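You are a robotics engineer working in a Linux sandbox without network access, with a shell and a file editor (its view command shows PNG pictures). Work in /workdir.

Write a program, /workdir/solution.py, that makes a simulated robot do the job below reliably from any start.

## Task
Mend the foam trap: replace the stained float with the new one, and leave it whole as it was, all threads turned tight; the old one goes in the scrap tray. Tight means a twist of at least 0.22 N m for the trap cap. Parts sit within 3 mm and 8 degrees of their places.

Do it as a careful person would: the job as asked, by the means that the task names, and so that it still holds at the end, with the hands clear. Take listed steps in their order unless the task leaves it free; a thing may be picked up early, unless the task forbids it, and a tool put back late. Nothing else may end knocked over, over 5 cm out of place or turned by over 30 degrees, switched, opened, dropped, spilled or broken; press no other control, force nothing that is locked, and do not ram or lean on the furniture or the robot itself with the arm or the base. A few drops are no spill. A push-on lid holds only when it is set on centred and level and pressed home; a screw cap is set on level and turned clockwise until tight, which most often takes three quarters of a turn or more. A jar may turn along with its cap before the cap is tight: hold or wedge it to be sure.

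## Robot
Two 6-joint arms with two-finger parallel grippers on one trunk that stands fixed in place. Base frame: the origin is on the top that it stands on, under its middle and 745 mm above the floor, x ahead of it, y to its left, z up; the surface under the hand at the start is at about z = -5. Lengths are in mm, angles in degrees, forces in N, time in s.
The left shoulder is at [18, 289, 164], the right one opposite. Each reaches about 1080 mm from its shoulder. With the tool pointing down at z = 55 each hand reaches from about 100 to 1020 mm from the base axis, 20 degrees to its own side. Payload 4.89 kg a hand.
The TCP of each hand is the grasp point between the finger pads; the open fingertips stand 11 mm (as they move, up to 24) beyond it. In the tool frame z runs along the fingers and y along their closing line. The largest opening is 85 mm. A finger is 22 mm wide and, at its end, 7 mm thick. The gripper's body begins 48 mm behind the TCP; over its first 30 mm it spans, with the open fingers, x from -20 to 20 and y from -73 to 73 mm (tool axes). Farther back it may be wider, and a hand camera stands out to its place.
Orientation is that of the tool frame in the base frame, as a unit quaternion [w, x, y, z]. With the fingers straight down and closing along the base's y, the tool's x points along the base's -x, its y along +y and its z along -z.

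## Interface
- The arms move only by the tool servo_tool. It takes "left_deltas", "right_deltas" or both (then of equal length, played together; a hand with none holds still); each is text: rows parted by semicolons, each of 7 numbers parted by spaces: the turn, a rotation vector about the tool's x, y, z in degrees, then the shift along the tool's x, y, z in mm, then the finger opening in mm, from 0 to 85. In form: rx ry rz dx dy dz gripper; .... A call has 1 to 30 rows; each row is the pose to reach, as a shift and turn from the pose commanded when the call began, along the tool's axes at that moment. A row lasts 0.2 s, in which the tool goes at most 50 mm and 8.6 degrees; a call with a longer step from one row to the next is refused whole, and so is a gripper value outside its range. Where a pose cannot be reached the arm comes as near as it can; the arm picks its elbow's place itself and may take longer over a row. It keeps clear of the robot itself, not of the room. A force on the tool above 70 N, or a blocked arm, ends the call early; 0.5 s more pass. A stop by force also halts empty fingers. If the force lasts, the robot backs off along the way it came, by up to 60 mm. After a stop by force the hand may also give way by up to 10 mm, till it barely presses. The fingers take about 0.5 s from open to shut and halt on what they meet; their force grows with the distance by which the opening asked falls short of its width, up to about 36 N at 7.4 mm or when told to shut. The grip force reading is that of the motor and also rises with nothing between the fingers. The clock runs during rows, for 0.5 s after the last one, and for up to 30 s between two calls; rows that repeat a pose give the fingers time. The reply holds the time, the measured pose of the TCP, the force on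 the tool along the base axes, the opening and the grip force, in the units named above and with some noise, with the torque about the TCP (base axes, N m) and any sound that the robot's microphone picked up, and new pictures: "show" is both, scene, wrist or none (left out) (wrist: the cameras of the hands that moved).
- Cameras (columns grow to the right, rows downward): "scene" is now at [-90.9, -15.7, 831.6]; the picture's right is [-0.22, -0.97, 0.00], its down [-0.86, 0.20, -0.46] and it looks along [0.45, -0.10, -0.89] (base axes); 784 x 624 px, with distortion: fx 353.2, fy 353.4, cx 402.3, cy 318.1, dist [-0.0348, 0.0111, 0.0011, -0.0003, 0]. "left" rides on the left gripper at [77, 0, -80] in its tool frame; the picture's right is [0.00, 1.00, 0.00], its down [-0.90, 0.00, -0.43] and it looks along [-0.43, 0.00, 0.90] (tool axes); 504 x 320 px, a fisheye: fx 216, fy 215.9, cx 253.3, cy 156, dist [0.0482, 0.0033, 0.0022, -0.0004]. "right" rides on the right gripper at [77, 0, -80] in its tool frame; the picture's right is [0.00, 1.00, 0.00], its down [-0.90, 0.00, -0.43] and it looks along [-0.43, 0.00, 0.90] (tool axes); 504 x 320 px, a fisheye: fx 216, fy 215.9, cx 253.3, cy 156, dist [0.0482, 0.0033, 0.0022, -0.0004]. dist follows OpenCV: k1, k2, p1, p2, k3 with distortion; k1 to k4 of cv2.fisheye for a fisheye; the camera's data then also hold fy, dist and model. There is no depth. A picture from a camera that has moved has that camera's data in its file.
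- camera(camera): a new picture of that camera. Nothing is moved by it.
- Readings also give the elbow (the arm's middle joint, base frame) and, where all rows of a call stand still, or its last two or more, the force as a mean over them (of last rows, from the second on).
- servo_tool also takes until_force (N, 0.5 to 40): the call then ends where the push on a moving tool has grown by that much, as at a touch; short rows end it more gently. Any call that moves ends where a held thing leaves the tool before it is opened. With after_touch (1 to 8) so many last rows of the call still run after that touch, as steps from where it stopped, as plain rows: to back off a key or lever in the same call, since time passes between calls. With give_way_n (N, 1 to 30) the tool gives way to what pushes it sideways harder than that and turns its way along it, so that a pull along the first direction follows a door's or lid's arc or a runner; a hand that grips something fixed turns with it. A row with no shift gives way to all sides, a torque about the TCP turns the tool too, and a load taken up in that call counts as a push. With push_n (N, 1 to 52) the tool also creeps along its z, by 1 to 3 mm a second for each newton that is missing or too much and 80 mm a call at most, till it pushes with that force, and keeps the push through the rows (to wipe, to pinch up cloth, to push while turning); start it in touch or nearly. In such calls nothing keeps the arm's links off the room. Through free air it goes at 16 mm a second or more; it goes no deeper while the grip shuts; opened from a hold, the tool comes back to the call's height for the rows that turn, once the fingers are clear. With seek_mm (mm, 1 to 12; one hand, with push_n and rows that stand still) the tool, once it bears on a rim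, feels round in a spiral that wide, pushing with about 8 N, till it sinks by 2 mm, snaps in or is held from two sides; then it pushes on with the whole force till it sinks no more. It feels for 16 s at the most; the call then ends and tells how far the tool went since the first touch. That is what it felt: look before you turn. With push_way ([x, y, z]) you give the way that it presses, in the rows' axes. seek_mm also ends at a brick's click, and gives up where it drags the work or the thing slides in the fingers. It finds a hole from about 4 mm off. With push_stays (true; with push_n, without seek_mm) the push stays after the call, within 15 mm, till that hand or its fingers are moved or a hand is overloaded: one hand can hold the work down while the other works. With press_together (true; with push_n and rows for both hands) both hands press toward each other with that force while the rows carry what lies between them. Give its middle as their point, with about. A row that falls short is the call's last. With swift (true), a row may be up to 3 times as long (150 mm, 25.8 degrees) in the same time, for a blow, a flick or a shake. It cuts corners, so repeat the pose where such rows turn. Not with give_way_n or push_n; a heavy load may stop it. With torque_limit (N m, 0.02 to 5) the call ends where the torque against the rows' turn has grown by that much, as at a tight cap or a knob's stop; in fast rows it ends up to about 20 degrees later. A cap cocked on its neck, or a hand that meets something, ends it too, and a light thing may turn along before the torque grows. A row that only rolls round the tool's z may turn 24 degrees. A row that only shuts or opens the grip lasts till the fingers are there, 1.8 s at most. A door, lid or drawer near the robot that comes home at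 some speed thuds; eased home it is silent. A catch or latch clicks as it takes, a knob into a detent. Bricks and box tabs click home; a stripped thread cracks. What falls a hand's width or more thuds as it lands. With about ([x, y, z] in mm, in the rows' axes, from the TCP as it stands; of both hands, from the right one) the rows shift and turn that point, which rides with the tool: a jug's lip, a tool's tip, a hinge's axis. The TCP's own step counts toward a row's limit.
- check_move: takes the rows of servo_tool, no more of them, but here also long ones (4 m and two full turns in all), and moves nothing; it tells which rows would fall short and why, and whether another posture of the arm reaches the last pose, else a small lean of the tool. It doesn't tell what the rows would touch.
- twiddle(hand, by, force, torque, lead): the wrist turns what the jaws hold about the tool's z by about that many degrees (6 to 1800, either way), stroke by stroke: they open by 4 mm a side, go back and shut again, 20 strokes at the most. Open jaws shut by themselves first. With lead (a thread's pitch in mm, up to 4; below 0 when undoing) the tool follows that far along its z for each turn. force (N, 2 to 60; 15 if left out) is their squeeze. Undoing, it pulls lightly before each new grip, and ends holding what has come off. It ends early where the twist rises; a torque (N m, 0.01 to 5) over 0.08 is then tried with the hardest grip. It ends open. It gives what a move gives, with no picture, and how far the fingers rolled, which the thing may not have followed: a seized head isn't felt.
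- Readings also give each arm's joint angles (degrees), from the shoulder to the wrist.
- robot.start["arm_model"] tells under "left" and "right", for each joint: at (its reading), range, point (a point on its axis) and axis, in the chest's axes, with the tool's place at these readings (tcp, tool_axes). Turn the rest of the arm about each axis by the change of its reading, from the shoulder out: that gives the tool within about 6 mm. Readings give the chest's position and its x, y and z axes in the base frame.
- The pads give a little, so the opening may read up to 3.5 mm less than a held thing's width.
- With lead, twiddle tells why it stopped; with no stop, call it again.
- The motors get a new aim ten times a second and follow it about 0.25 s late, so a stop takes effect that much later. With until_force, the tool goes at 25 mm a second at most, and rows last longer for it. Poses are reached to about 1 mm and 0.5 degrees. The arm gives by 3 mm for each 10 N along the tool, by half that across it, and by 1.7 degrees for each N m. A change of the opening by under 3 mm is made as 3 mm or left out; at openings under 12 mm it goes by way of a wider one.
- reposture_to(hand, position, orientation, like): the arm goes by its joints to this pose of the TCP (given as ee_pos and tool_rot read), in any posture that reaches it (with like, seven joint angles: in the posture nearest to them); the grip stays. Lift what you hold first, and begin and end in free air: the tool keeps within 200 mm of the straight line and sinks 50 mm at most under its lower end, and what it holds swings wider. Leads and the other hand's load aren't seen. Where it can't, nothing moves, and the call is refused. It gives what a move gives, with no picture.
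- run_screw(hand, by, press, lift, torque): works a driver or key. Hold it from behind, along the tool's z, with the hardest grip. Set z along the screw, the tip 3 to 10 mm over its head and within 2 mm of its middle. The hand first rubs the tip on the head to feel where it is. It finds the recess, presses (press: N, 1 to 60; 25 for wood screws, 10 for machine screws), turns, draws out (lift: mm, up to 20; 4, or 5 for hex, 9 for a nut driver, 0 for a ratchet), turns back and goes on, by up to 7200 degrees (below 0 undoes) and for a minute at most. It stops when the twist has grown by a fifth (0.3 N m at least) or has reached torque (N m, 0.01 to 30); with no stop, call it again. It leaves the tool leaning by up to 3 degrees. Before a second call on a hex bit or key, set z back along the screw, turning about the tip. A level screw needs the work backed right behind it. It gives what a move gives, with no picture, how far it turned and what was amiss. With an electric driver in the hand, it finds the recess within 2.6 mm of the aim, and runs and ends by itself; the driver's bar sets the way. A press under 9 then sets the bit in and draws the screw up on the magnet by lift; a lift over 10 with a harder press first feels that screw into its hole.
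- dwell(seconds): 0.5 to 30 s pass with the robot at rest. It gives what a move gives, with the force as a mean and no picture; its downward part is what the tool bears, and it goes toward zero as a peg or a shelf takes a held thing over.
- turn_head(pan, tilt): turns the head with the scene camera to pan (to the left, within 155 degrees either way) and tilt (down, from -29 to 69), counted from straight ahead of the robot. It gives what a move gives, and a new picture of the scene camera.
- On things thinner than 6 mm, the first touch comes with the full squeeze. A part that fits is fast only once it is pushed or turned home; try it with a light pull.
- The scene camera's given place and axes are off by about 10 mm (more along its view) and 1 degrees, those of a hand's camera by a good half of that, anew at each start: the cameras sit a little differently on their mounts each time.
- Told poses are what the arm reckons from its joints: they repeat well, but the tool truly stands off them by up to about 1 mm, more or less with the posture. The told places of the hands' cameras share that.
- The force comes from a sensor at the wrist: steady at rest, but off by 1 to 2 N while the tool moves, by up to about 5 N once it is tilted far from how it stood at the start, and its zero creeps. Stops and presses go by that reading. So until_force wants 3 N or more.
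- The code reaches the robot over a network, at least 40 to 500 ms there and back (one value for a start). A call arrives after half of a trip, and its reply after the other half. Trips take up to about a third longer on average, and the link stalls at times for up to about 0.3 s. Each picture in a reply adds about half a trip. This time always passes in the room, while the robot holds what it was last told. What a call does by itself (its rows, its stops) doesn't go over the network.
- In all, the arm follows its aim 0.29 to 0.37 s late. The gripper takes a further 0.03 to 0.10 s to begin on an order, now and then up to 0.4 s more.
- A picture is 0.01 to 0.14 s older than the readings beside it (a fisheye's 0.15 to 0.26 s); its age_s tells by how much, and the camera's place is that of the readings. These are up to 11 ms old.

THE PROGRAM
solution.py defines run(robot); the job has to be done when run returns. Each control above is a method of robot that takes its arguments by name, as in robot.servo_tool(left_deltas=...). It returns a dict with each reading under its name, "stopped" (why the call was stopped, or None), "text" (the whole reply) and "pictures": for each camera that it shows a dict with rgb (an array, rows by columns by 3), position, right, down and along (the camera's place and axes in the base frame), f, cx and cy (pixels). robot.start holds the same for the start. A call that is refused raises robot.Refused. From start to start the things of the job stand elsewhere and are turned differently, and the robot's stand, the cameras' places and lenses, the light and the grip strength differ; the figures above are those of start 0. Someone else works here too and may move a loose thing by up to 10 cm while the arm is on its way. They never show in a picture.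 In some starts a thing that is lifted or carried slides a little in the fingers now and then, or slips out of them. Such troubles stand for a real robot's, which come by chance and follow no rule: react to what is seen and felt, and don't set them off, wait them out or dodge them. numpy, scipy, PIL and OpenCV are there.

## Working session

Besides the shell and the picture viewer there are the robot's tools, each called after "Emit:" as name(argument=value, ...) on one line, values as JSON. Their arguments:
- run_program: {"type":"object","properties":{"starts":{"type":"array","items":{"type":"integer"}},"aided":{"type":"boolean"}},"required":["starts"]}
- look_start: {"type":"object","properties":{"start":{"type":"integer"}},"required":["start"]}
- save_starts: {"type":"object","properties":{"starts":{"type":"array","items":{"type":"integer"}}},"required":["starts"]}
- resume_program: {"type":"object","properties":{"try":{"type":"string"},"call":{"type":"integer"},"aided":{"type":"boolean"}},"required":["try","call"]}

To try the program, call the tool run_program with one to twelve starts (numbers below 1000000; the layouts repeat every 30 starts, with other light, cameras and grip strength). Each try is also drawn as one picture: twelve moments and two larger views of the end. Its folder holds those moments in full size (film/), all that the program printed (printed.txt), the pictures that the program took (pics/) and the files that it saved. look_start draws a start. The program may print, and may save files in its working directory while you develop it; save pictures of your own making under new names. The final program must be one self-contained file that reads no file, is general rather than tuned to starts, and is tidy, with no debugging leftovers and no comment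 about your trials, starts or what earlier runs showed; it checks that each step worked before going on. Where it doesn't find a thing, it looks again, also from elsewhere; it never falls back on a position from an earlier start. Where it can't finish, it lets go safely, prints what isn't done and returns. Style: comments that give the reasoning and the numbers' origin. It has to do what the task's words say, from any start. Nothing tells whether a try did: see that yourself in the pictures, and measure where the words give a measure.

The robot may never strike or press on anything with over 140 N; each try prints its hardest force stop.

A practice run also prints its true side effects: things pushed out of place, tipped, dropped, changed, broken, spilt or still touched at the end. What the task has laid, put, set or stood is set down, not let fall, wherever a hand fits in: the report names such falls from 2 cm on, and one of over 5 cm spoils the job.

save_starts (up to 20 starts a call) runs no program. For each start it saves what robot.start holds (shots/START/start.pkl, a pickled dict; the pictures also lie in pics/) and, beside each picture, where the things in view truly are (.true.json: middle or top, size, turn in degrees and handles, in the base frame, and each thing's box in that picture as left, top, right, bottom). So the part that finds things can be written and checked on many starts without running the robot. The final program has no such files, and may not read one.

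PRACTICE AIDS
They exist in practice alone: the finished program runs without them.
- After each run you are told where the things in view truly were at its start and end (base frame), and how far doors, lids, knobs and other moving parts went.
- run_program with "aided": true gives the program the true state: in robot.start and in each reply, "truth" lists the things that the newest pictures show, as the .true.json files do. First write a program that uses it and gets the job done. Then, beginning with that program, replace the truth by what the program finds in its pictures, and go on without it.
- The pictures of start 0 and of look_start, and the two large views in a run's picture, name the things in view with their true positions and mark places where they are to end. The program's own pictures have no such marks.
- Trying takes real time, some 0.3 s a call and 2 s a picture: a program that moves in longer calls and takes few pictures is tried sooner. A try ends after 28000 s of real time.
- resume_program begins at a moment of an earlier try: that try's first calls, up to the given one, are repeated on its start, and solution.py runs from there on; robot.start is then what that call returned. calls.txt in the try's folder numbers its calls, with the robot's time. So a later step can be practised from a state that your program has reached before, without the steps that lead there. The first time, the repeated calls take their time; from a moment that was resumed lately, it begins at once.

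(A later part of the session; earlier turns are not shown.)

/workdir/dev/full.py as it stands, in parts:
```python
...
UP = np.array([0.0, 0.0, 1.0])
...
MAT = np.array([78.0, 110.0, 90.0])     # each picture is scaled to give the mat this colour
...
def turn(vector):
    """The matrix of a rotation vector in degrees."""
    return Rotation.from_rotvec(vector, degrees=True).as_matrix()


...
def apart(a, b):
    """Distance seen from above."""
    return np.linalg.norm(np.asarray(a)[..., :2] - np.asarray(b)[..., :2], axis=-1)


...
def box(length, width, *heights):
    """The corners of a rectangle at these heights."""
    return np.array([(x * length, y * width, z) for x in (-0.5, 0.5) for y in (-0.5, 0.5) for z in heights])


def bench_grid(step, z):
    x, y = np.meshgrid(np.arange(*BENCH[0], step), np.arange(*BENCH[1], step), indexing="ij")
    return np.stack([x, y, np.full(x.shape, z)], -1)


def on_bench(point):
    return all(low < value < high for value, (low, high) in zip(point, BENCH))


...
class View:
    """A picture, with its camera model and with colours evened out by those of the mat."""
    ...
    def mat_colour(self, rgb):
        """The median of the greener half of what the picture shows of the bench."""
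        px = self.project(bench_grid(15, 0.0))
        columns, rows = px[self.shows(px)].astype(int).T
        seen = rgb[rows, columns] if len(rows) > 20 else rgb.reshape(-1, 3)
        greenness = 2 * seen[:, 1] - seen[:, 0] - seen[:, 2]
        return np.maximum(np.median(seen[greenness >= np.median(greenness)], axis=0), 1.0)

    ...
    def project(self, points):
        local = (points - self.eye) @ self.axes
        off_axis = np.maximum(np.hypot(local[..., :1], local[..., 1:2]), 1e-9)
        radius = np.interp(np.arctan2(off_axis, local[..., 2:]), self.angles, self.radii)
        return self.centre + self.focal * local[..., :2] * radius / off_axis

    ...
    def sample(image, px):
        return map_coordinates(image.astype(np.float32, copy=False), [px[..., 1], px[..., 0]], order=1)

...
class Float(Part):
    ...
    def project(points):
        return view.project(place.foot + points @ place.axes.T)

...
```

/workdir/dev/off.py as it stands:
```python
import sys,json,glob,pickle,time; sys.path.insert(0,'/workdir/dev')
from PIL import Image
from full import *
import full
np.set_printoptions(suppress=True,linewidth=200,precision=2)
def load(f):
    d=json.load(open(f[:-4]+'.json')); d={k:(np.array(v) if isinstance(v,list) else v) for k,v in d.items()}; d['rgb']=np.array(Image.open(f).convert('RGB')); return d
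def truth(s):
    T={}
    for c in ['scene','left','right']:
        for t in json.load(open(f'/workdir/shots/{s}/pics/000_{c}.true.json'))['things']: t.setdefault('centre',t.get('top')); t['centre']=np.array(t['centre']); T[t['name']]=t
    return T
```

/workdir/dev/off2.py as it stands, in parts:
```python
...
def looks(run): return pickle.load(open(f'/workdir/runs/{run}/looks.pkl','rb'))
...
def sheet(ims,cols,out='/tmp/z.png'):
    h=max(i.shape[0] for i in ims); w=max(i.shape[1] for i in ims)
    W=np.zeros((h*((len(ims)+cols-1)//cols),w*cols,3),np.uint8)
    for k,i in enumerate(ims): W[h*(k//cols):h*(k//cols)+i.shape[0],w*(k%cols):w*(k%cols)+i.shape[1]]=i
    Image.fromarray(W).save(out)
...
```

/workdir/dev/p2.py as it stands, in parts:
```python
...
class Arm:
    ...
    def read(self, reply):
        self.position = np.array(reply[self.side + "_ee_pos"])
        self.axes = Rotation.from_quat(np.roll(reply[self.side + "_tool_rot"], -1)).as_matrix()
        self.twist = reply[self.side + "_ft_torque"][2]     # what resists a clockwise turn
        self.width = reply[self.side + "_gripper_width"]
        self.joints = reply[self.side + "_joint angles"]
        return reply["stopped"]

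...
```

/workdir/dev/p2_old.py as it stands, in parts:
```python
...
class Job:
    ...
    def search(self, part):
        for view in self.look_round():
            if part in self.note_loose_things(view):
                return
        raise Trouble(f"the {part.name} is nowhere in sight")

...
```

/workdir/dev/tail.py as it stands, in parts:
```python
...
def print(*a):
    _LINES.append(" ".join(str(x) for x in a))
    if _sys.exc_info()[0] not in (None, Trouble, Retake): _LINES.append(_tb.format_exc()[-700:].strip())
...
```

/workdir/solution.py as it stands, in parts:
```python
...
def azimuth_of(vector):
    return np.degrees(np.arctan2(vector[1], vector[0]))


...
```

View /workdir/runs/033_start104/film.png

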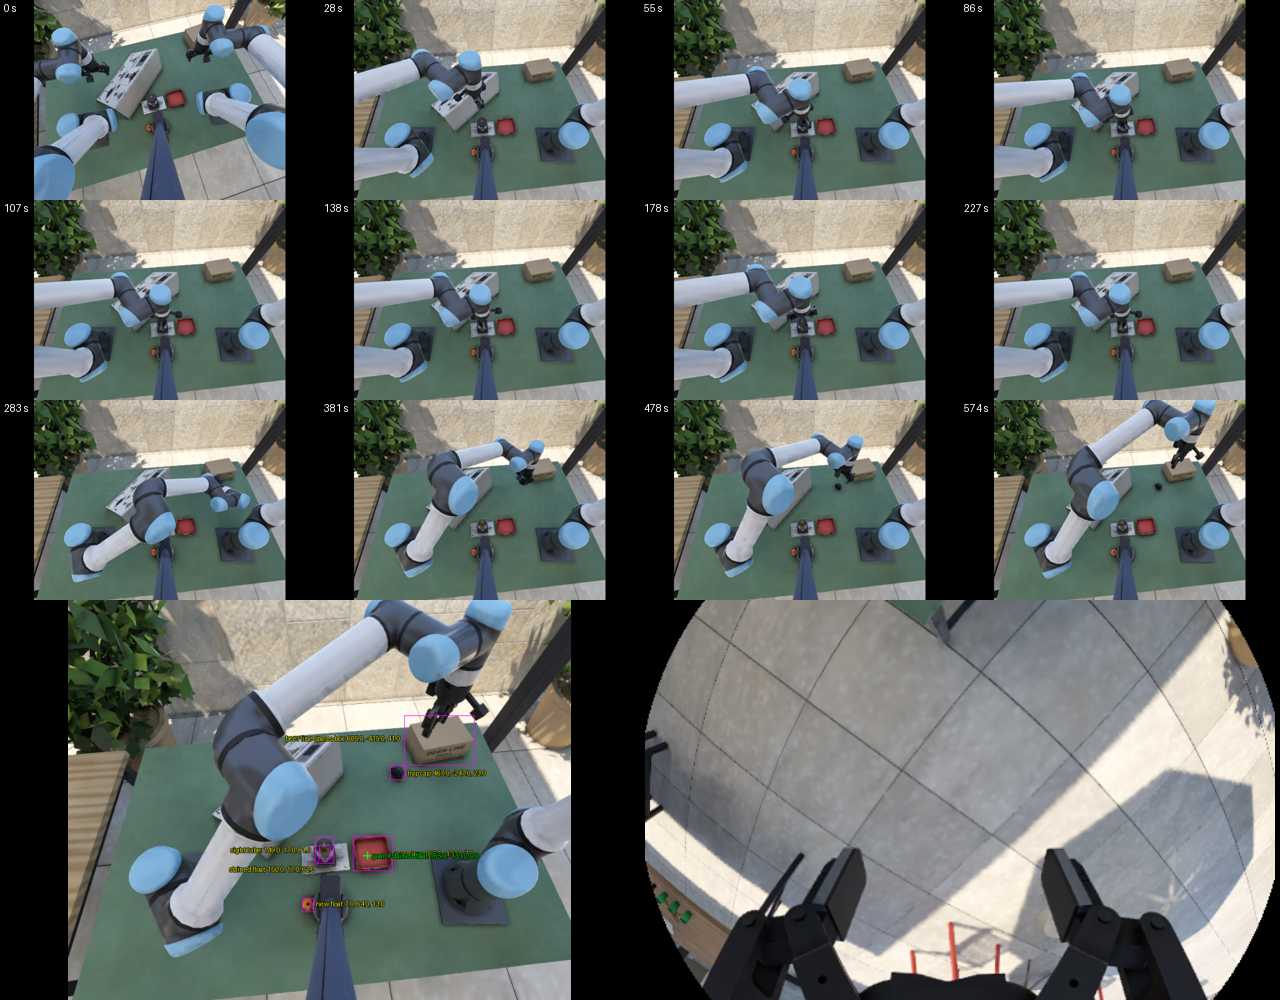

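```bash
cd /workdir && ls shots | tr '\n' ' '; python3 - <<'E'
import json,glob,collections
seen=collections.defaultdict(dict)
for f in sorted(glob.glob('shots/*/**/*.true.json',recursive=True)):
    s=int(f.split('/')[1])
    d=json.load(open(f))
    if isinstance(d,dict): d=d.get('things',d)
    for t in d:
        seen[t['name']][s]=t
for n,v in seen.items():
    print(n,len(v))
for n in seen:
    if n not in('new float','sight tube','trap cap','stained float','scrap tray','leaflet'):
        for s,t in sorted(seen[n].items()):
            if s<30: print(n,s,t.get('centre'),t.get('size'),t.get('turn'),t.get('yaw'))
E
```

```text
0 1 10 11 12 13 14 15 16 17 18 19 2 20 21 22 23 24 25 26 27 28 29 3 30 31 32 33 34 35 36 37 38 39 4 40 41 42 43 44 45 46 47 48 49 5 50 51 52 53 54 55 56 57 58 59 6 60 61 62 63 64 65 66 67 68 69 7 70 71 72 73 74 75 76 77 78 79 8 80 81 82 83 84 85 86 87 88 89 9 90 91 92 93 94 95 96 97 98 99 new float 100
sight tube 100
trap cap 100
stained float 100
scrap tray 100
leaflet 99
beer line spares box 66
beer line spares box 0 [645.0, -446.0, 40.0] [200.0, 130.0, 90.0] None -76.0
beer line spares box 3 [650.0, -510.0, 38.0] [200.0, 130.0, 90.0] None -85.0
beer line spares box 5 [693.0, -461.0, 44.0] [200.0, 130.0, 90.0] None -85.0
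beer line spares box 6 [595.0, -481.0, 36.0] [200.0, 130.0, 90.0] None -85.0
beer line spares box 8 [657.0, -441.0, 39.0] [200.0, 130.0, 90.0] None -85.0
beer line spares box 9 [640.0, -481.0, 42.0] [200.0, 130.0, 90.0] None -87.0
beer line spares box 10 [670.0, -519.0, 42.0] [200.0, 130.0, 90.0] None -86.0
beer line spares box 11 [598.0, -553.0, 41.0] [200.0, 130.0, 90.0] None -87.0
beer line spares box 12 [657.0, -465.0, 40.0] [200.0, 130.0, 90.0] None -84.0
beer line spares box 13 [708.0, -438.0, 43.0] [200.0, 130.0, 90.0] None -81.0
beer line spares box 15 [545.0, -430.0, 37.0] [200.0, 130.0, 90.0] None -88.0
beer line spares box 16 [568.0, -527.0, 39.0] [200.0, 130.0, 90.0] None -89.0
beer line spares box 17 [606.0, -568.0, 43.0] [200.0, 130.0, 90.0] None -89.0
beer line spares box 20 [606.0, -425.0, 39.0] [200.0, 130.0, 90.0] None -81.0
beer line spares box 21 [622.0, -455.0, 41.0] [200.0, 130.0, 90.0] None -85.0
beer line spares box 22 [714.0, -371.0, 39.0] [200.0, 130.0, 90.0] None -77.0
beer line spares box 23 [662.0, -393.0, 43.0] [200.0, 130.0, 90.0] None -81.0
beer line spares box 25 [672.0, -476.0, 35.0] [200.0, 130.0, 90.0] None -85.0
beer line spares box 26 [644.0, -465.0, 36.0] [200.0, 130.0, 90.0] None -80.0
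beer line spares box 27 [618.0, -463.0, 41.0] [200.0, 130.0, 90.0] None -78.0
beer line spares box 28 [682.0, -340.0, 44.0] [200.0, 130.0, 90.0] None -83.0
beer line spares box 29 [680.0, -490.0, 42.0] [200.0, 130.0, 90.0] None -84.0
```

```bash
cd /workdir && cat dev/off2.py; cat dev/drop.py; cat dev/odd.py; ls runs/033_start104 runs/033_start104/pics | head -30
```

```text
exec(open('/workdir/dev/off.py').read())
class FakeArm(Arm):
    def __init__(s,L): s.position,s.axes,s.width=L['pos'],L['axes'],L['width']
def looks(run): return pickle.load(open(f'/workdir/runs/{run}/looks.pkl','rb'))
def view_of(L,mount=None):
    v=View(L['pic'],L['mount'] if mount is None else mount,L['leaflet'] and Place(*L['leaflet']))
    for h in FakeArm(L).finger_hulls(): v.hide(h)
    return v
NAMES={"cap":"trap cap","tube":"sight tube"}
def mk(n): return Cap('cap') if n=='cap' else Tube('tube') if n=='tube' else Float(n,n[0]=='s')
def sheet(ims,cols,out='/tmp/z.png'):
    h=max(i.shape[0] for i in ims); w=max(i.shape[1] for i in ims)
    W=np.zeros((h*((len(ims)+cols-1)//cols),w*cols,3),np.uint8)
    for k,i in enumerate(ims): W[h*(k//cols):h*(k//cols)+i.shape[0],w*(k%cols):w*(k%cols)+i.shape[1]]=i
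    Image.fromarray(W).save(out)
def crop(v,c,half=50,z=4,pts=(),label='',mask=False):
    im=np.array(v.picture['rgb'],np.uint8)
    if mask: im=(im*(0.5+0.5*v.open[...,None])).astype(np.uint8)
    M=np.array([[z,0,z*(half-c[0])],[0,z,z*(half-c[1])]],float)
    im=cv2.warpAffine(im,M,(int(2*half*z),int(2*half*z)),flags=cv2.INTER_CUBIC)
    for p,col in pts:
        for q in np.reshape(p,(-1,2)): cv2.circle(im,tuple(int(a) for a in np.round(z*(q-c+half))),1,col,-1)
    cv2.putText(im,label,(3,12),0,0.45,(255,255,0),1)
    return im

# ======== practice-only: the harness lets parts fall, to test the recovery ========
_go = Job.go
def _dropping_go(j, way):
    if not hasattr(j, "_rng"):
        j._rng = np.random.default_rng(int(abs(j.robot.start["pictures"]["scene"]["position"][1]) * 1000) + SEED)
        j._plan = {p.name: int(j._rng.integers(0, 2)) if p in (j.cap, j.tube) else 0 for p in j.parts if j._rng.random() < PROB[p.name]}
        print("   plan", j._plan)
    p = j.held
    if p and way and p.name in j._plan:
        j._plan[p.name] -= 1
        if j._plan[p.name] < 0:
            del j._plan[p.name]
            k = max(2, int(len(way) * j._rng.uniform(0.25, 0.85)))
            j.arm.move(*way[:k], step=25.0)
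            for _ in range(10 if j.arm.aim.tilt < 10 or j._rng.random() < 0.5 else 0):
                pose = at_height(j.arm.aim, j.arm.aim.tcp[2] + 5)._replace(tilt=j._rng.choice([-30, 45, 55]) if j.arm.aim.tilt < 10 else j._rng.choice([-20, 0]))
                if j.clearance(pose, j.arm.width) > 8 and j.arm.is_at_ease(pose) and j.arm.reaches(pose):
                    j.arm.move(at_height(j.arm.aim, pose.tcp[2]), pose); break
            j.arm.fingers(85.0); j.arm.fingers(0.0)
            print(_tag(j), "HARNESS DROP", p.name, j.arm.aim)
            j.check_grip()
    return _go(j, way)
Job.go = _dropping_go
SEED = 1
PROB = {"cap": 0.5, "tube": 0.6, "stained float": 0.4, "new float": 0.6}

# ======== practice-only: wrong beliefs and withheld grips, to test the retries ========
_grips, _tray, _mount, _tighten = Job.grips, Job.lay_in_tray, Job.mount, Job.tighten
def _rng(j):
    if not hasattr(j, "_rng"): j._rng = np.random.default_rng(int(abs(j.robot.start["pictures"]["scene"]["position"][1]) * 1000)); j._done = set()
    return j._rng
def _once(j, key):
    _rng(j); new = key not in j._done; j._done.add(key); return new
def _odd_grips(j, p):
    g = _grips(j, p)
    if not p.mounted and _once(j, "grip" + p.name):
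        g = g[int(_rng(j).integers(len(p.tilts), len(g))):] + g; print(_tag(j), "HARNESS tilt", p.name, g[0][0].tilt)
    return g
def _odd_tray(j):
    if _once(j, "tray"):
        d = _rng(j).uniform(25, 90) * heading(_rng(j).uniform(-150, 30)); j.tray = j.tray._replace(foot=j.tray.foot + d); print(_tag(j), "HARNESS tray", d)
    return _tray(j)
def _odd_mount(j):
    if j.square and _once(j, "mount" + j.held.name):
        d = _rng(j).uniform(2, 3.5) * heading(_rng(j).uniform(0, 360)); j.trap = j.trap + d; print(_tag(j), "HARNESS trap", j.held.name, d)
        try: return _mount(j)
        finally: j.trap = j.trap - d
    return _mount(j)
Job.grips, Job.lay_in_tray, Job.mount = _odd_grips, _odd_tray, _odd_mount
runs/033_start104:
calls.txt
film
film.png
log.txt
looks.pkl
pics
printed.txt
solution.py

runs/033_start104/pics:
000_left.json
000_left.png
000_right.json
000_right.png
000_scene.json
000_scene.png
005_scene.json
005_scene.png
010_left.json
010_left.png
013_left.json
013_left.png
017_left.json
017_left.png
021_left.json
021_left.png
024_left.json
024_left.png
028_left.json
```

```bash
cd /workdir && cat dev/off.py; python3 - <<'E'
exec(open('/workdir/dev/off2.py').read())
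import glob,re
best={}
for f in sorted(glob.glob('runs/0[23]*_start*/pics/00[3-9]_scene.png')):
    s=int(re.search(r'start(\d+)',f).group(1)); best[s]=f
print(len(best), sorted(best))
lay={}
for s in sorted(best): lay[s%30]=best[s]
print(sorted(lay))
ims=[]
for l,f in sorted(lay.items()):
    im=np.array(Image.open(f).convert('RGB'))[130:430,380:784].copy()
    im=cv2.resize(im,None,fx=0.7,fy=0.7,interpolation=cv2.INTER_AREA)
    cv2.putText(im,f.split('/')[1],(3,12),0,0.45,(255,255,0),1); ims.append(im)
sheet(ims,6)
E
```

```text
import sys,json,glob,pickle,time; sys.path.insert(0,'/workdir/dev')
from PIL import Image
from full import *
import full
np.set_printoptions(suppress=True,linewidth=200,precision=2)
def load(f):
    d=json.load(open(f[:-4]+'.json')); d={k:(np.array(v) if isinstance(v,list) else v) for k,v in d.items()}; d['rgb']=np.array(Image.open(f).convert('RGB')); return d
def truth(s):
    T={}
    for c in ['scene','left','right']:
        for t in json.load(open(f'/workdir/shots/{s}/pics/000_{c}.true.json'))['things']: t.setdefault('centre',t.get('top')); t['centre']=np.array(t['centre']); T[t['name']]=t
    return T
58 [4, 14, 15, 16, 17, 18, 19, 20, 21, 22, 23, 24, 26, 28, 29, 30, 31, 32, 33, 34, 35, 36, 37, 38, 40, 41, 42, 43, 44, 45, 46, 47, 48, 49, 50, 51, 52, 53, 54, 55, 56, 57, 58, 59, 74, 100, 101, 102, 103, 104, 105, 106, 107, 108, 109, 110, 111, 134]
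[0, 1, 2, 3, 4, 5, 6, 7, 8, 10, 11, 12, 13, 14, 15, 16, 17, 18, 19, 20, 21, 22, 23, 24, 25, 26, 27, 28, 29]
```

View /tmp/z.png

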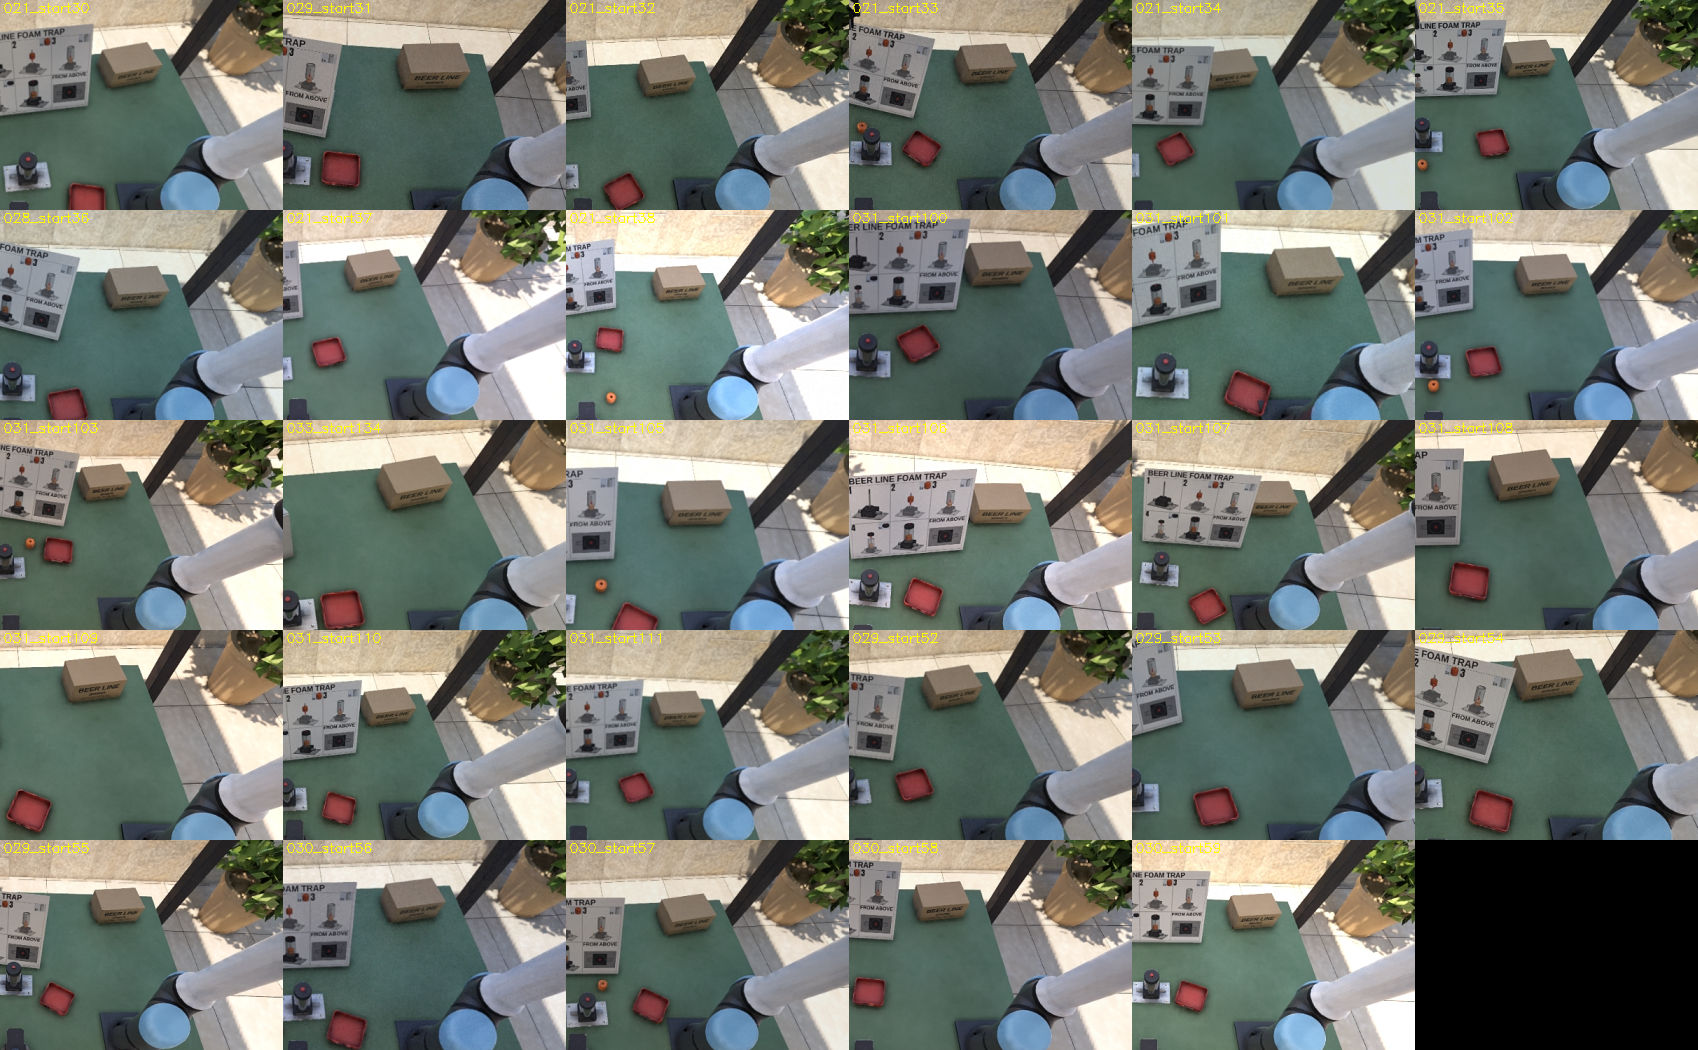

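```bash
cd /workdir && python3 - <<'E'
exec(open('/workdir/dev/off2.py').read())
import glob,re
from scipy.ndimage import binary_opening
best={}
for f in sorted(glob.glob('runs/0[23]*_start*/pics/00[3-9]_scene.png')):
    s=int(re.search(r'start(\d+)',f).group(1)); best[s]=f
B={}
for s in range(100):
    T=truth(s)
    if 'beer line spares box' in T: B[s%30]=T['beer line spares box']
B[14]=dict(centre=np.array([604,-411,41.]),yaw=-77)
ims=[]
for s,f in sorted(best.items()):
    v=View(load(f))
    rgb=cv2.GaussianBlur(np.asarray(v.picture['rgb'],np.float32),(0,0),0.7); n=rgb*(MAT/v.mat_colour(rgb))
    r,g,b=np.moveaxis(n,-1,0)
    card=(r>1.1*g)&(g>1.1*b)&(r<1.6*g)
    grid=bench_grid(20,-5); m=binary_opening(v.sample(card,v.project(grid))>0.5,np.ones((2,2)))
    out=f"{s} n={m.sum()} minx={grid[m][:,0].min() if m.any() else None} maxy={grid[m][:,1].max() if m.any() else None}"
    if s%30 in B:
        t=B[s%30]; R=turn(t['yaw']*UP)
        top=t['centre']+[0,0,45]; side=t['centre']+R@[-80,-65,-10]
        col=lambda p: np.array([v.sample(c,v.project(p[None]))[0] for c in (r,g,b)]).round()
        cs=t['centre']+box(200,130,0)@R.T; cs=[c for c in cs if on_bench(c)]
        out+=f" top {col(top)} side {col(side)} cornergap {[int(apart(grid[m],c).min()) if m.any() else -1 for c in cs]}"
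    print(out)
    if len(ims)<12 and s%5==4:
        im=np.array(v.picture['rgb']).copy()
        for q in v.project(grid[m]): cv2.circle(im,tuple(int(a) for a in q),2,(255,0,255),-1)
        ims.append(cv2.resize(im[100:560],None,fx=0.55,fy=0.55,interpolation=cv2.INTER_AREA))
sheet(ims,4)
E
```

```text
4 n=0 minx=None maxy=None top [142. 138. 113.] side [89. 82. 59.] cornergap [-1, -1]
14 n=0 minx=None maxy=None top [139. 132. 108.] side [93. 86. 61.] cornergap [-1, -1]
15 n=0 minx=None maxy=None top [140. 135. 111.] side [77. 72. 50.] cornergap [-1, -1]
16 n=0 minx=None maxy=None top [133. 129. 105.] side [88. 80. 56.] cornergap [-1, -1]
17 n=0 minx=None maxy=None top [141. 137. 112.] side [81. 74. 54.] cornergap [-1, -1]
18 n=0 minx=None maxy=None
19 n=0 minx=None maxy=None
20 n=0 minx=None maxy=None top [140. 136. 111.] side [62. 58. 40.] cornergap [-1, -1]
21 n=0 minx=None maxy=None top [140. 136. 111.] side [92. 85. 60.] cornergap [-1, -1]
22 n=0 minx=None maxy=None top [138. 134. 108.] side [93. 85. 61.] cornergap [-1, -1]
23 n=0 minx=None maxy=None top [145. 139. 116.] side [78. 74. 50.] cornergap [-1]
24 n=0 minx=None maxy=None top [142. 137. 111.] side [96. 87. 61.] cornergap [-1, -1]
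26 n=0 minx=None maxy=None top [144. 139. 113.] side [41. 55. 41.] cornergap [-1]
28 n=0 minx=None maxy=None top [141. 136. 110.] side [93. 87. 62.] cornergap [-1, -1]
29 n=0 minx=None maxy=None top [143. 135. 111.] side [67. 63. 43.] cornergap [-1]
30 n=0 minx=None maxy=None top [142. 137. 112.] side [94. 88. 62.] cornergap [-1]
31 n=0 minx=None maxy=None
32 n=0 minx=None maxy=None
33 n=0 minx=None maxy=None top [138. 132. 107.] side [80. 74. 52.] cornergap [-1]
34 n=0 minx=None maxy=None top [139. 135. 111.] side [80. 74. 52.] cornergap [-1, -1]
35 n=0 minx=None maxy=None top [138. 132. 108.] side [40. 53. 39.] cornergap [-1]
36 n=0 minx=None maxy=None top [143. 138. 112.] side [58. 56. 40.] cornergap [-1, -1]
37 n=0 minx=None maxy=None top [144. 143. 117.] side [60. 81. 65.] cornergap [-1, -1]
38 n=0 minx=None maxy=None top [139. 136. 111.] side [84. 80. 60.] cornergap [-1]
40 n=0 minx=None maxy=None top [140. 136. 111.] side [71. 67. 47.] cornergap [-1]
41 n=0 minx=None maxy=None top [137. 133. 109.] side [86. 80. 56.] cornergap [-1, -1]
42 n=0 minx=None maxy=None top [138. 134. 109.] side [91. 86. 61.] cornergap [-1]
43 n=0 minx=None maxy=None top [140. 136. 112.] side [72. 64. 43.] cornergap [-1]
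44 n=0 minx=None maxy=None top [137. 134. 110.] side [73. 68. 47.] cornergap [-1, -1]
45 n=0 minx=None maxy=None top [142. 138. 114.] side [83. 77. 55.] cornergap [-1, -1]
46 n=0 minx=None maxy=None top [137. 137. 113.] side [80. 75. 52.] cornergap [-1, -1]
47 n=0 minx=None maxy=None top [142. 138. 113.] side [146. 156. 146.] cornergap [-1, -1]
48 n=4 minx=600.0 maxy=180.0
49 n=0 minx=None maxy=None
50 n=0 minx=None maxy=None top [145. 139. 116.] side [53. 72. 57.] cornergap [-1, -1]
51 n=0 minx=None maxy=None top [139. 134. 111.] side [96. 90. 65.] cornergap [-1, -1]
52 n=0 minx=None maxy=None top [145. 139. 115.] side [56. 53. 37.] cornergap [-1, -1]
53 n=0 minx=None maxy=None top [143. 138. 112.] side [92. 89. 71.] cornergap [-1]
54 n=0 minx=None maxy=None top [137. 132. 112.] side [72. 66. 47.] cornergap [-1, -1]
55 n=0 minx=None maxy=None top [144. 140. 117.] side [44. 54. 38.] cornergap [-1]
56 n=0 minx=None maxy=None top [142. 136. 114.] side [75. 68. 47.] cornergap [-1]
57 n=0 minx=None maxy=None top [140. 135. 111.] side [90. 83. 58.] cornergap [-1, -1]
58 n=0 minx=None maxy=None top [140. 136. 111.] side [98. 89. 63.] cornergap [-1, -1]
59 n=0 minx=None maxy=None top [142. 138. 111.] side [96. 91. 63.] cornergap [-1]
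74 n=0 minx=None maxy=None top [141. 135. 112.] side [93. 86. 60.] cornergap [-1, -1]
100 n=0 minx=None maxy=None top [146. 141. 113.] side [95. 85. 59.] cornergap [-1]
101 n=0 minx=None maxy=None top [137. 133. 109.] side [66. 62. 43.] cornergap [-1, -1]
102 n=0 minx=None maxy=None top [143. 138. 113.] side [97. 88. 63.] cornergap [-1]
103 n=4 minx=600.0 maxy=0.0 top [146. 141. 116.] side [99. 89. 63.] cornergap [329]
104 n=0 minx=None maxy=None top [140. 137. 112.] side [79. 74. 52.] cornergap [-1, -1]
105 n=0 minx=None maxy=None top [143. 138. 115.] side [98. 91. 67.] cornergap [-1, -1]
106 n=4 minx=100.0 maxy=100.0 top [133. 132. 108.] side [91. 85. 61.] cornergap [635, 719]
107 n=0 minx=None maxy=None top [135. 134. 110.] side [77. 73. 50.] cornergap [-1, -1]
108 n=0 minx=None maxy=None
109 n=0 minx=None maxy=None
110 n=4 minx=640.0 maxy=-20.0 top [142. 137. 114.] side [64. 59. 39.] cornergap [317, 276]
111 n=0 minx=None maxy=None top [142. 139. 115.] side [92. 85. 60.] cornergap [-1, -1]
134 n=0 minx=None maxy=None top [139. 135. 110.] side [86. 80. 56.] cornergap [-1, -1]
```

View /tmp/z.png

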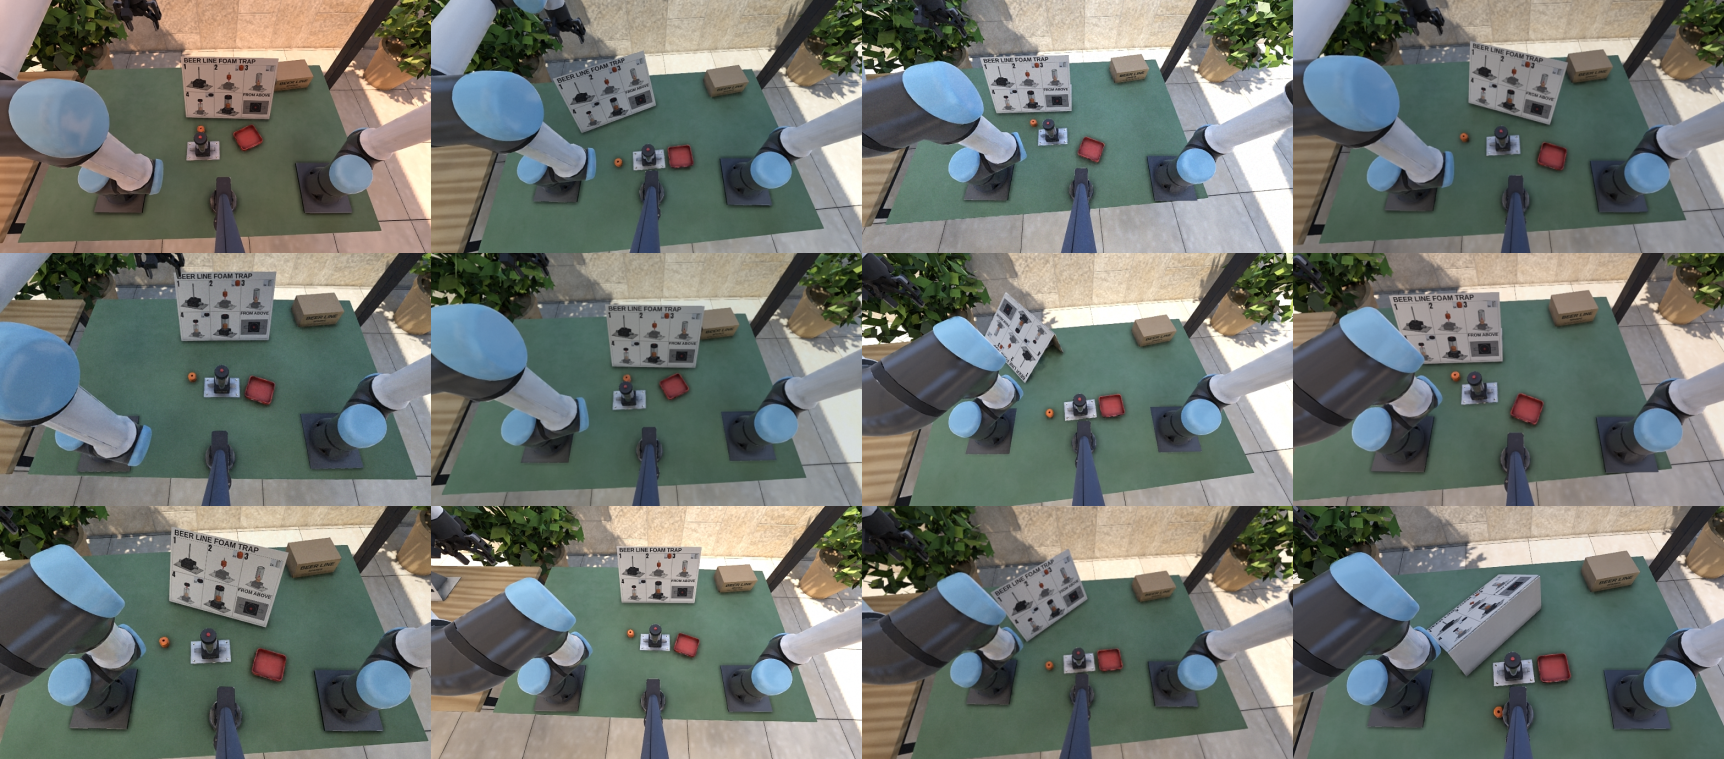

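```bash
cd /workdir && for r in 021_start30 023_start38 026_start44 028_start36; do echo $r; grep -n -A8 "def clear_the_view" runs/$r/solution.py 2>/dev/null| grep -n "left" | cut -c1-170; done; ls runs | grep -E "start(14|44|74|104|134)$" | tr '\n' ' '; python3 - <<'E'
exec(open('/workdir/dev/off2.py').read())
import glob,re
from scipy.ndimage import binary_opening
for s in range(100):
    T=truth(s)
    if 'leaflet' in T:
        t=T['leaflet']
        if t['centre'][2]<100 or s%30==14 or (s<30 and t['centre'][1]>120): print(s,t['centre'],t.get('yaw'),t.get('tilt'),t.get('size'))
best={}
for f in sorted(glob.glob('runs/0[23]*_start*/pics/00[3-9]_scene.png')):
    s=int(re.search(r'start(\d+)',f).group(1)); best[s]=f
B={}
for s in range(100):
    T=truth(s)
    if 'beer line spares box' in T: B[s%30]=T['beer line spares box']
B[14]=dict(centre=np.array([604,-411,41.]),yaw=-77)
ims=[];o=[]
for s,f in sorted(best.items()):
    v=View(load(f))
    rgb=cv2.GaussianBlur(np.asarray(v.picture['rgb'],np.float32),(0,0),0.7); n=rgb*(MAT/v.mat_colour(rgb))
    r,g,b=np.moveaxis(n,-1,0)
    card=(r>1.13*b)&(r>0.9*g)&(r<1.2*g)
    grid=bench_grid(20,-5); m=binary_opening(v.sample(card,v.project(grid))>0.5,np.ones((2,2)))
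    out=f"{s} n={m.sum()} {grid[m][:,0].min() if m.any() else None} {grid[m][:,1].max() if m.any() else None}"
    if s%30 in B:
        t=B[s%30]; R=turn(t['yaw']*UP)
        cs=t['centre']+box(200,130,0)@R.T; cs=[c for c in cs if on_bench(c)]
        out+=f" {[int(apart(grid[m],c).min()) if m.any() else -1 for c in cs]}"
    o.append(out)
    if len(ims)<12 and s%5==4:
        im=np.array(v.picture['rgb']).copy()
        for q in v.project(grid[m]): cv2.circle(im,tuple(int(a) for a in q),2,(255,0,255),-1)
        ims.append(cv2.resize(im[100:560],None,fx=0.45,fy=0.45,interpolation=cv2.INTER_AREA))
print(' | '.join(o))
sheet(ims,4)
E
```

```text
021_start30
023_start38
026_start44
6:862-        left, right = self.arm, Arm(self.robot, "right")
7:863-        ways = {left: [Pose(left.foot + [330.0, 170.0, 430.0], 180.0, 0.0)],
028_start36
6:862-        left, right = self.arm, Arm(self.robot, "right")
7:863-        ways = {left: [Pose(left.foot + [330.0, 170.0, 430.0], 180.0, 0.0)],
018_start14 019_start14 020_start14 022_start44 026_start44 029_start44 029_start74 031_start104 032_start104 033_start104 033_start134 2 [494. 184. 132.] -82.0 0 [420.0, 193.0, 265.0]
7 [513. 187. 130.] -84.0 0 [420.0, 193.0, 265.0]
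14 [457. 215. 123.] -66.0 0 [420.0, 193.0, 265.0]
18 [457. 124. 125.] -88.0 0 [420.0, 193.0, 265.0]
19 [504. 271. 126.] -88.0 0 [420.0, 193.0, 265.0]
23 [545. 138. 130.] -71.0 0 [420.0, 193.0, 265.0]
44 [594. 295. 150.] 44.0 59 [420.0, 193.0, 265.0]
74 [469. 196. 124.] -49.0 0 [420.0, 193.0, 265.0]
4 n=62 540.0 -300.0 [22, 6] | 14 n=73 520.0 -320.0 [11, 21] | 15 n=87 500.0 -320.0 [24, 10] | 16 n=28 500.0 -440.0 [11, 35] | 17 n=0 None None [-1, -1] | 18 n=49 580.0 -220.0 | 19 n=20 -120.0 -60.0 | 20 n=71 520.0 -320.0 [7, 6] | 21 n=42 560.0 -380.0 [22, 35] | 22 n=10 640.0 -300.0 [16, 103] | 23 n=32 600.0 -320.0 [23] | 24 n=39 600.0 -300.0 [23, 7] | 26 n=24 620.0 -120.0 [57] | 28 n=44 600.0 -240.0 [12, 12] | 29 n=22 -120.0 100.0 [35] | 30 n=39 560.0 -360.0 [15] | 31 n=49 540.0 -380.0 | 32 n=76 540.0 -260.0 | 33 n=20 600.0 -420.0 [23] | 34 n=40 580.0 -280.0 [16, 28] | 35 n=20 -120.0 240.0 [754] | 36 n=60 520.0 -360.0 [7, 9] | 37 n=10 640.0 -260.0 [68, 118] | 38 n=32 -120.0 60.0 [36] | 40 n=13 -120.0 40.0 [42] | 41 n=21 540.0 -460.0 [12, 10] | 42 n=30 600.0 -360.0 [19] | 43 n=0 None None [-1] | 44 n=62 540.0 180.0 [24, 21] | 45 n=71 500.0 -360.0 [36, 32] | 46 n=26 520.0 -440.0 [22, 35] | 47 n=0 None None [-1, -1] | 48 n=80 540.0 -220.0 | 49 n=14 640.0 -200.0 | 50 n=40 580.0 -340.0 [53, 24] | 51 n=57 540.0 -340.0 [8, 20] | 52 n=23 620.0 -280.0 [11, 45] | 53 n=45 580.0 -320.0 [23] | 54 n=25 620.0 -320.0 [50, 14] | 55 n=12 640.0 -400.0 [45] | 56 n=32 600.0 -360.0 [37] | 57 n=44 560.0 -360.0 [26, 8] | 58 n=27 620.0 -240.0 [17, 29] | 59 n=24 600.0 -400.0 [5] | 74 n=68 540.0 -300.0 [23, 4] | 100 n=43 -120.0 240.0 [4] | 101 n=23 560.0 -440.0 [32, 10] | 102 n=28 -120.0 60.0 [33] | 103 n=12 640.0 -320.0 [15] | 104 n=56 540.0 -340.0 [38, 41] | 105 n=98 480.0 -320.0 [8, 10] | 106 n=33 500.0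 -420.0 [8, 35] | 107 n=0 None None [-1, -1] | 108 n=54 560.0 -220.0 | 109 n=26 620.0 -200.0 | 110 n=57 560.0 -320.0 [34, 6] | 111 n=53 560.0 -340.0 [11, 20] | 134 n=67 540.0 -300.0 [23, 4]
```

View /tmp/z.png

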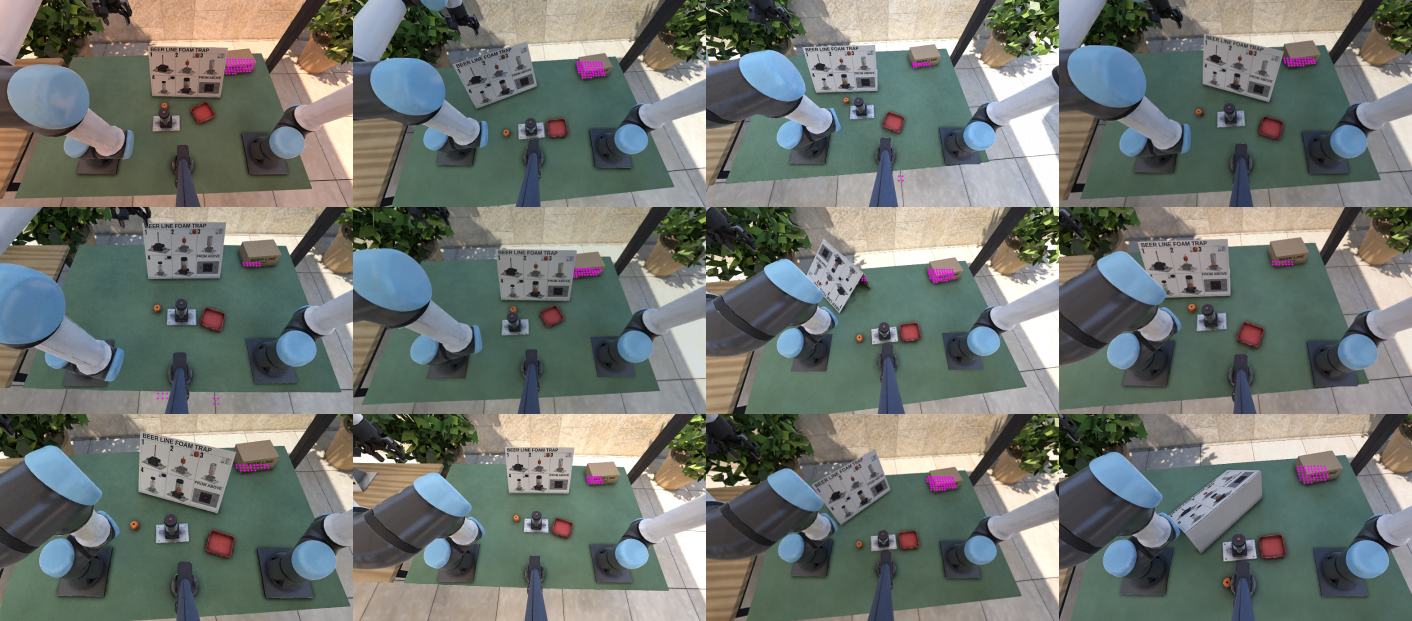

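```bash
cd /workdir && grep -n -B2 -A12 "def survey" runs/021_start30/solution.py | cut -c1-150; python3 - <<'E'
exec(open('/workdir/dev/off2.py').read())
for r in ['022_start44','026_start44','029_start44','029_start74','033_start104','033_start134']:
    try: L=looks(r)
    except Exception as e: print(r,e); continue
    ts=[l['truth']['leaflet'] for l in L if 'leaflet' in l['truth']]
    print(r,[(t['centre'],t['yaw'],t['tilt']) for t in (ts[0],ts[-1])], L[0]['leaflet'] and (L[0]['leaflet'][0], azimuth_of(L[0]['leaflet'][1][:,0])))
import pickle
J=[]
for s in range(100):
    st=pickle.load(open(f'shots/{s}/start.pkl','rb')); J.append([s,*st['left_ee_pos'],st['left_joint angles'][0]])
J=np.array(J); print(J.min(0),J.max(0)); print(J[J[:,0]%30==14])
E
head -c 1500 runs/033_start134/calls.txt
```

```text
819-    # ---------------------------------------------------------------- surveying
820-
821:    def survey(self):
822-        self.park_right_arm()
823-        self.overview = View(self.robot.turn_head(pan=0, tilt=62)["pictures"]["scene"])
824-        self.leaflet = self.overview.leaflet = find_leaflet(self.overview, self.table)
825-        self.measure_trap(self.find_trap())
826-
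827-        # The scene camera is off by a centimetre or two; the button shows which way.
828-        for button in self.cap.guesses(self.overview, self.table + CAP_SEAT):
829-            self.overview.eye = self.overview.eye + (self.trap - button) * [1, 1, 0]
830-            self.leaflet = find_leaflet(self.overview, self.table)
831-
832-        if not self.tray:
833-            self.find_tray(self.look_round())
022_start44 [([530.0, 361.0, 75.0], 44.0, 99), ([533.0, 361.0, 75.0], 39.0, 99)] (array([678.,  32.,  -5.]), np.float64(-82.5))
026_start44 [([530.0, 361.0, 75.0], 44.0, 99), ([530.0, 361.0, 75.0], 44.0, 99)] (array([678.,  39.,  -5.]), np.float64(-82.5))
029_start44 [([530.0, 361.0, 75.0], 44.0, 99), ([530.0, 361.0, 75.0], 44.0, 99)] (array([678.,  32.,  -5.]), np.float64(-82.5))
029_start74 [([469.0, 196.0, 124.0], -49.0, 0), ([469.0, 196.0, 124.0], -49.0, 0)] (array([398., 137.,  -5.]), np.float64(-50.00000000000001))
033_start104 [([386.0, 149.0, 72.0], -44.0, 99), ([399.0, 193.0, 72.0], -37.0, 99)] (array([300.,  39.,  -5.]), np.float64(-47.5))
033_start134 [([409.0, 251.0, 72.0], -70.0, 99), ([409.0, 251.0, 72.0], -70.0, 99)] (array([678.,  25.,  -5.]), np.float64(-85.0))
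[  0.  322.1 -68.3 162.  -36.5] [ 99.  627.5 591.6 435.1  37.9]
[[ 14.  554.2 347.4 340.7  -7.2]
 [ 44.  322.1 289.  162.   -0.1]
 [ 74.  498.2 258.  425.7   3.6]]
1 3.4 s servo_tool
2 9.7 s servo_tool
3 13.6 s servo_tool
4 14.9 s turn_head
5 17.3 s check_move
6 22.8 s servo_tool
7 25.1 s servo_tool
8 25.2 s camera
9 25.6 s check_move
10 28.0 s servo_tool
11 28.2 s camera
12 28.5 s check_move
13 31.0 s servo_tool
14 31.2 s camera
15 31.5 s check_move
16 35.8 s servo_tool
17 35.9 s camera
18 36.4 s check_move
19 39.8 s servo_tool
20 40.0 s camera
21 40.3 s check_move
22 43.0 s servo_tool
23 43.1 s camera
24 43.5 s check_move
25 46.1 s servo_tool
26 46.3 s camera
27 46.6 s check_move
28 50.0 s servo_tool
29 50.2 s camera
30 52.5 s check_move
31 52.7 s check_move
32 56.9 s servo_tool
33 58.4 s servo_tool
34 61.1 s servo_tool
35 62.3 s servo_tool
36 63.9 s servo_tool
37 64.1 s check_move
38 64.3 s check_move
39 69.8 s servo_tool
40 71.0 s servo_tool
41 72.5 s servo_tool
42 73.7 s servo_tool
43 75.4 s servo_tool
44 80.8 s servo_tool
45 85.8 s servo_tool
46 87.5 s servo_tool
47 92.9 s servo_tool
48 98.4 s servo_tool
49 99.8 s servo_tool
50 101.3 s servo_tool
51 102.5 s servo_tool
52 104.2 s servo_tool
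53 109.6 s servo_tool
54 114.7 s servo_tool
55 116.3 s servo_tool
56 121.8 s servo_tool
57 127.2 s servo_tool
58 128.7 s servo_tool
59 130.1 s servo_tool
60 131.4 s servo_tool
61 133.0 s servo_tool
62 138.5 s servo_tool
63 143.5 s servo_tool
64 145.2 s servo_tool
65 150.6 s servo_tool
66 156.1 s servo_tool
67 157.5 s servo_tool
68 159.9 s servo_tool
69 162.2 s servo_tool
70 162.4 s camera
71 162.8 s check_move
72 163.1 s check_move
73 168.5 s se
```

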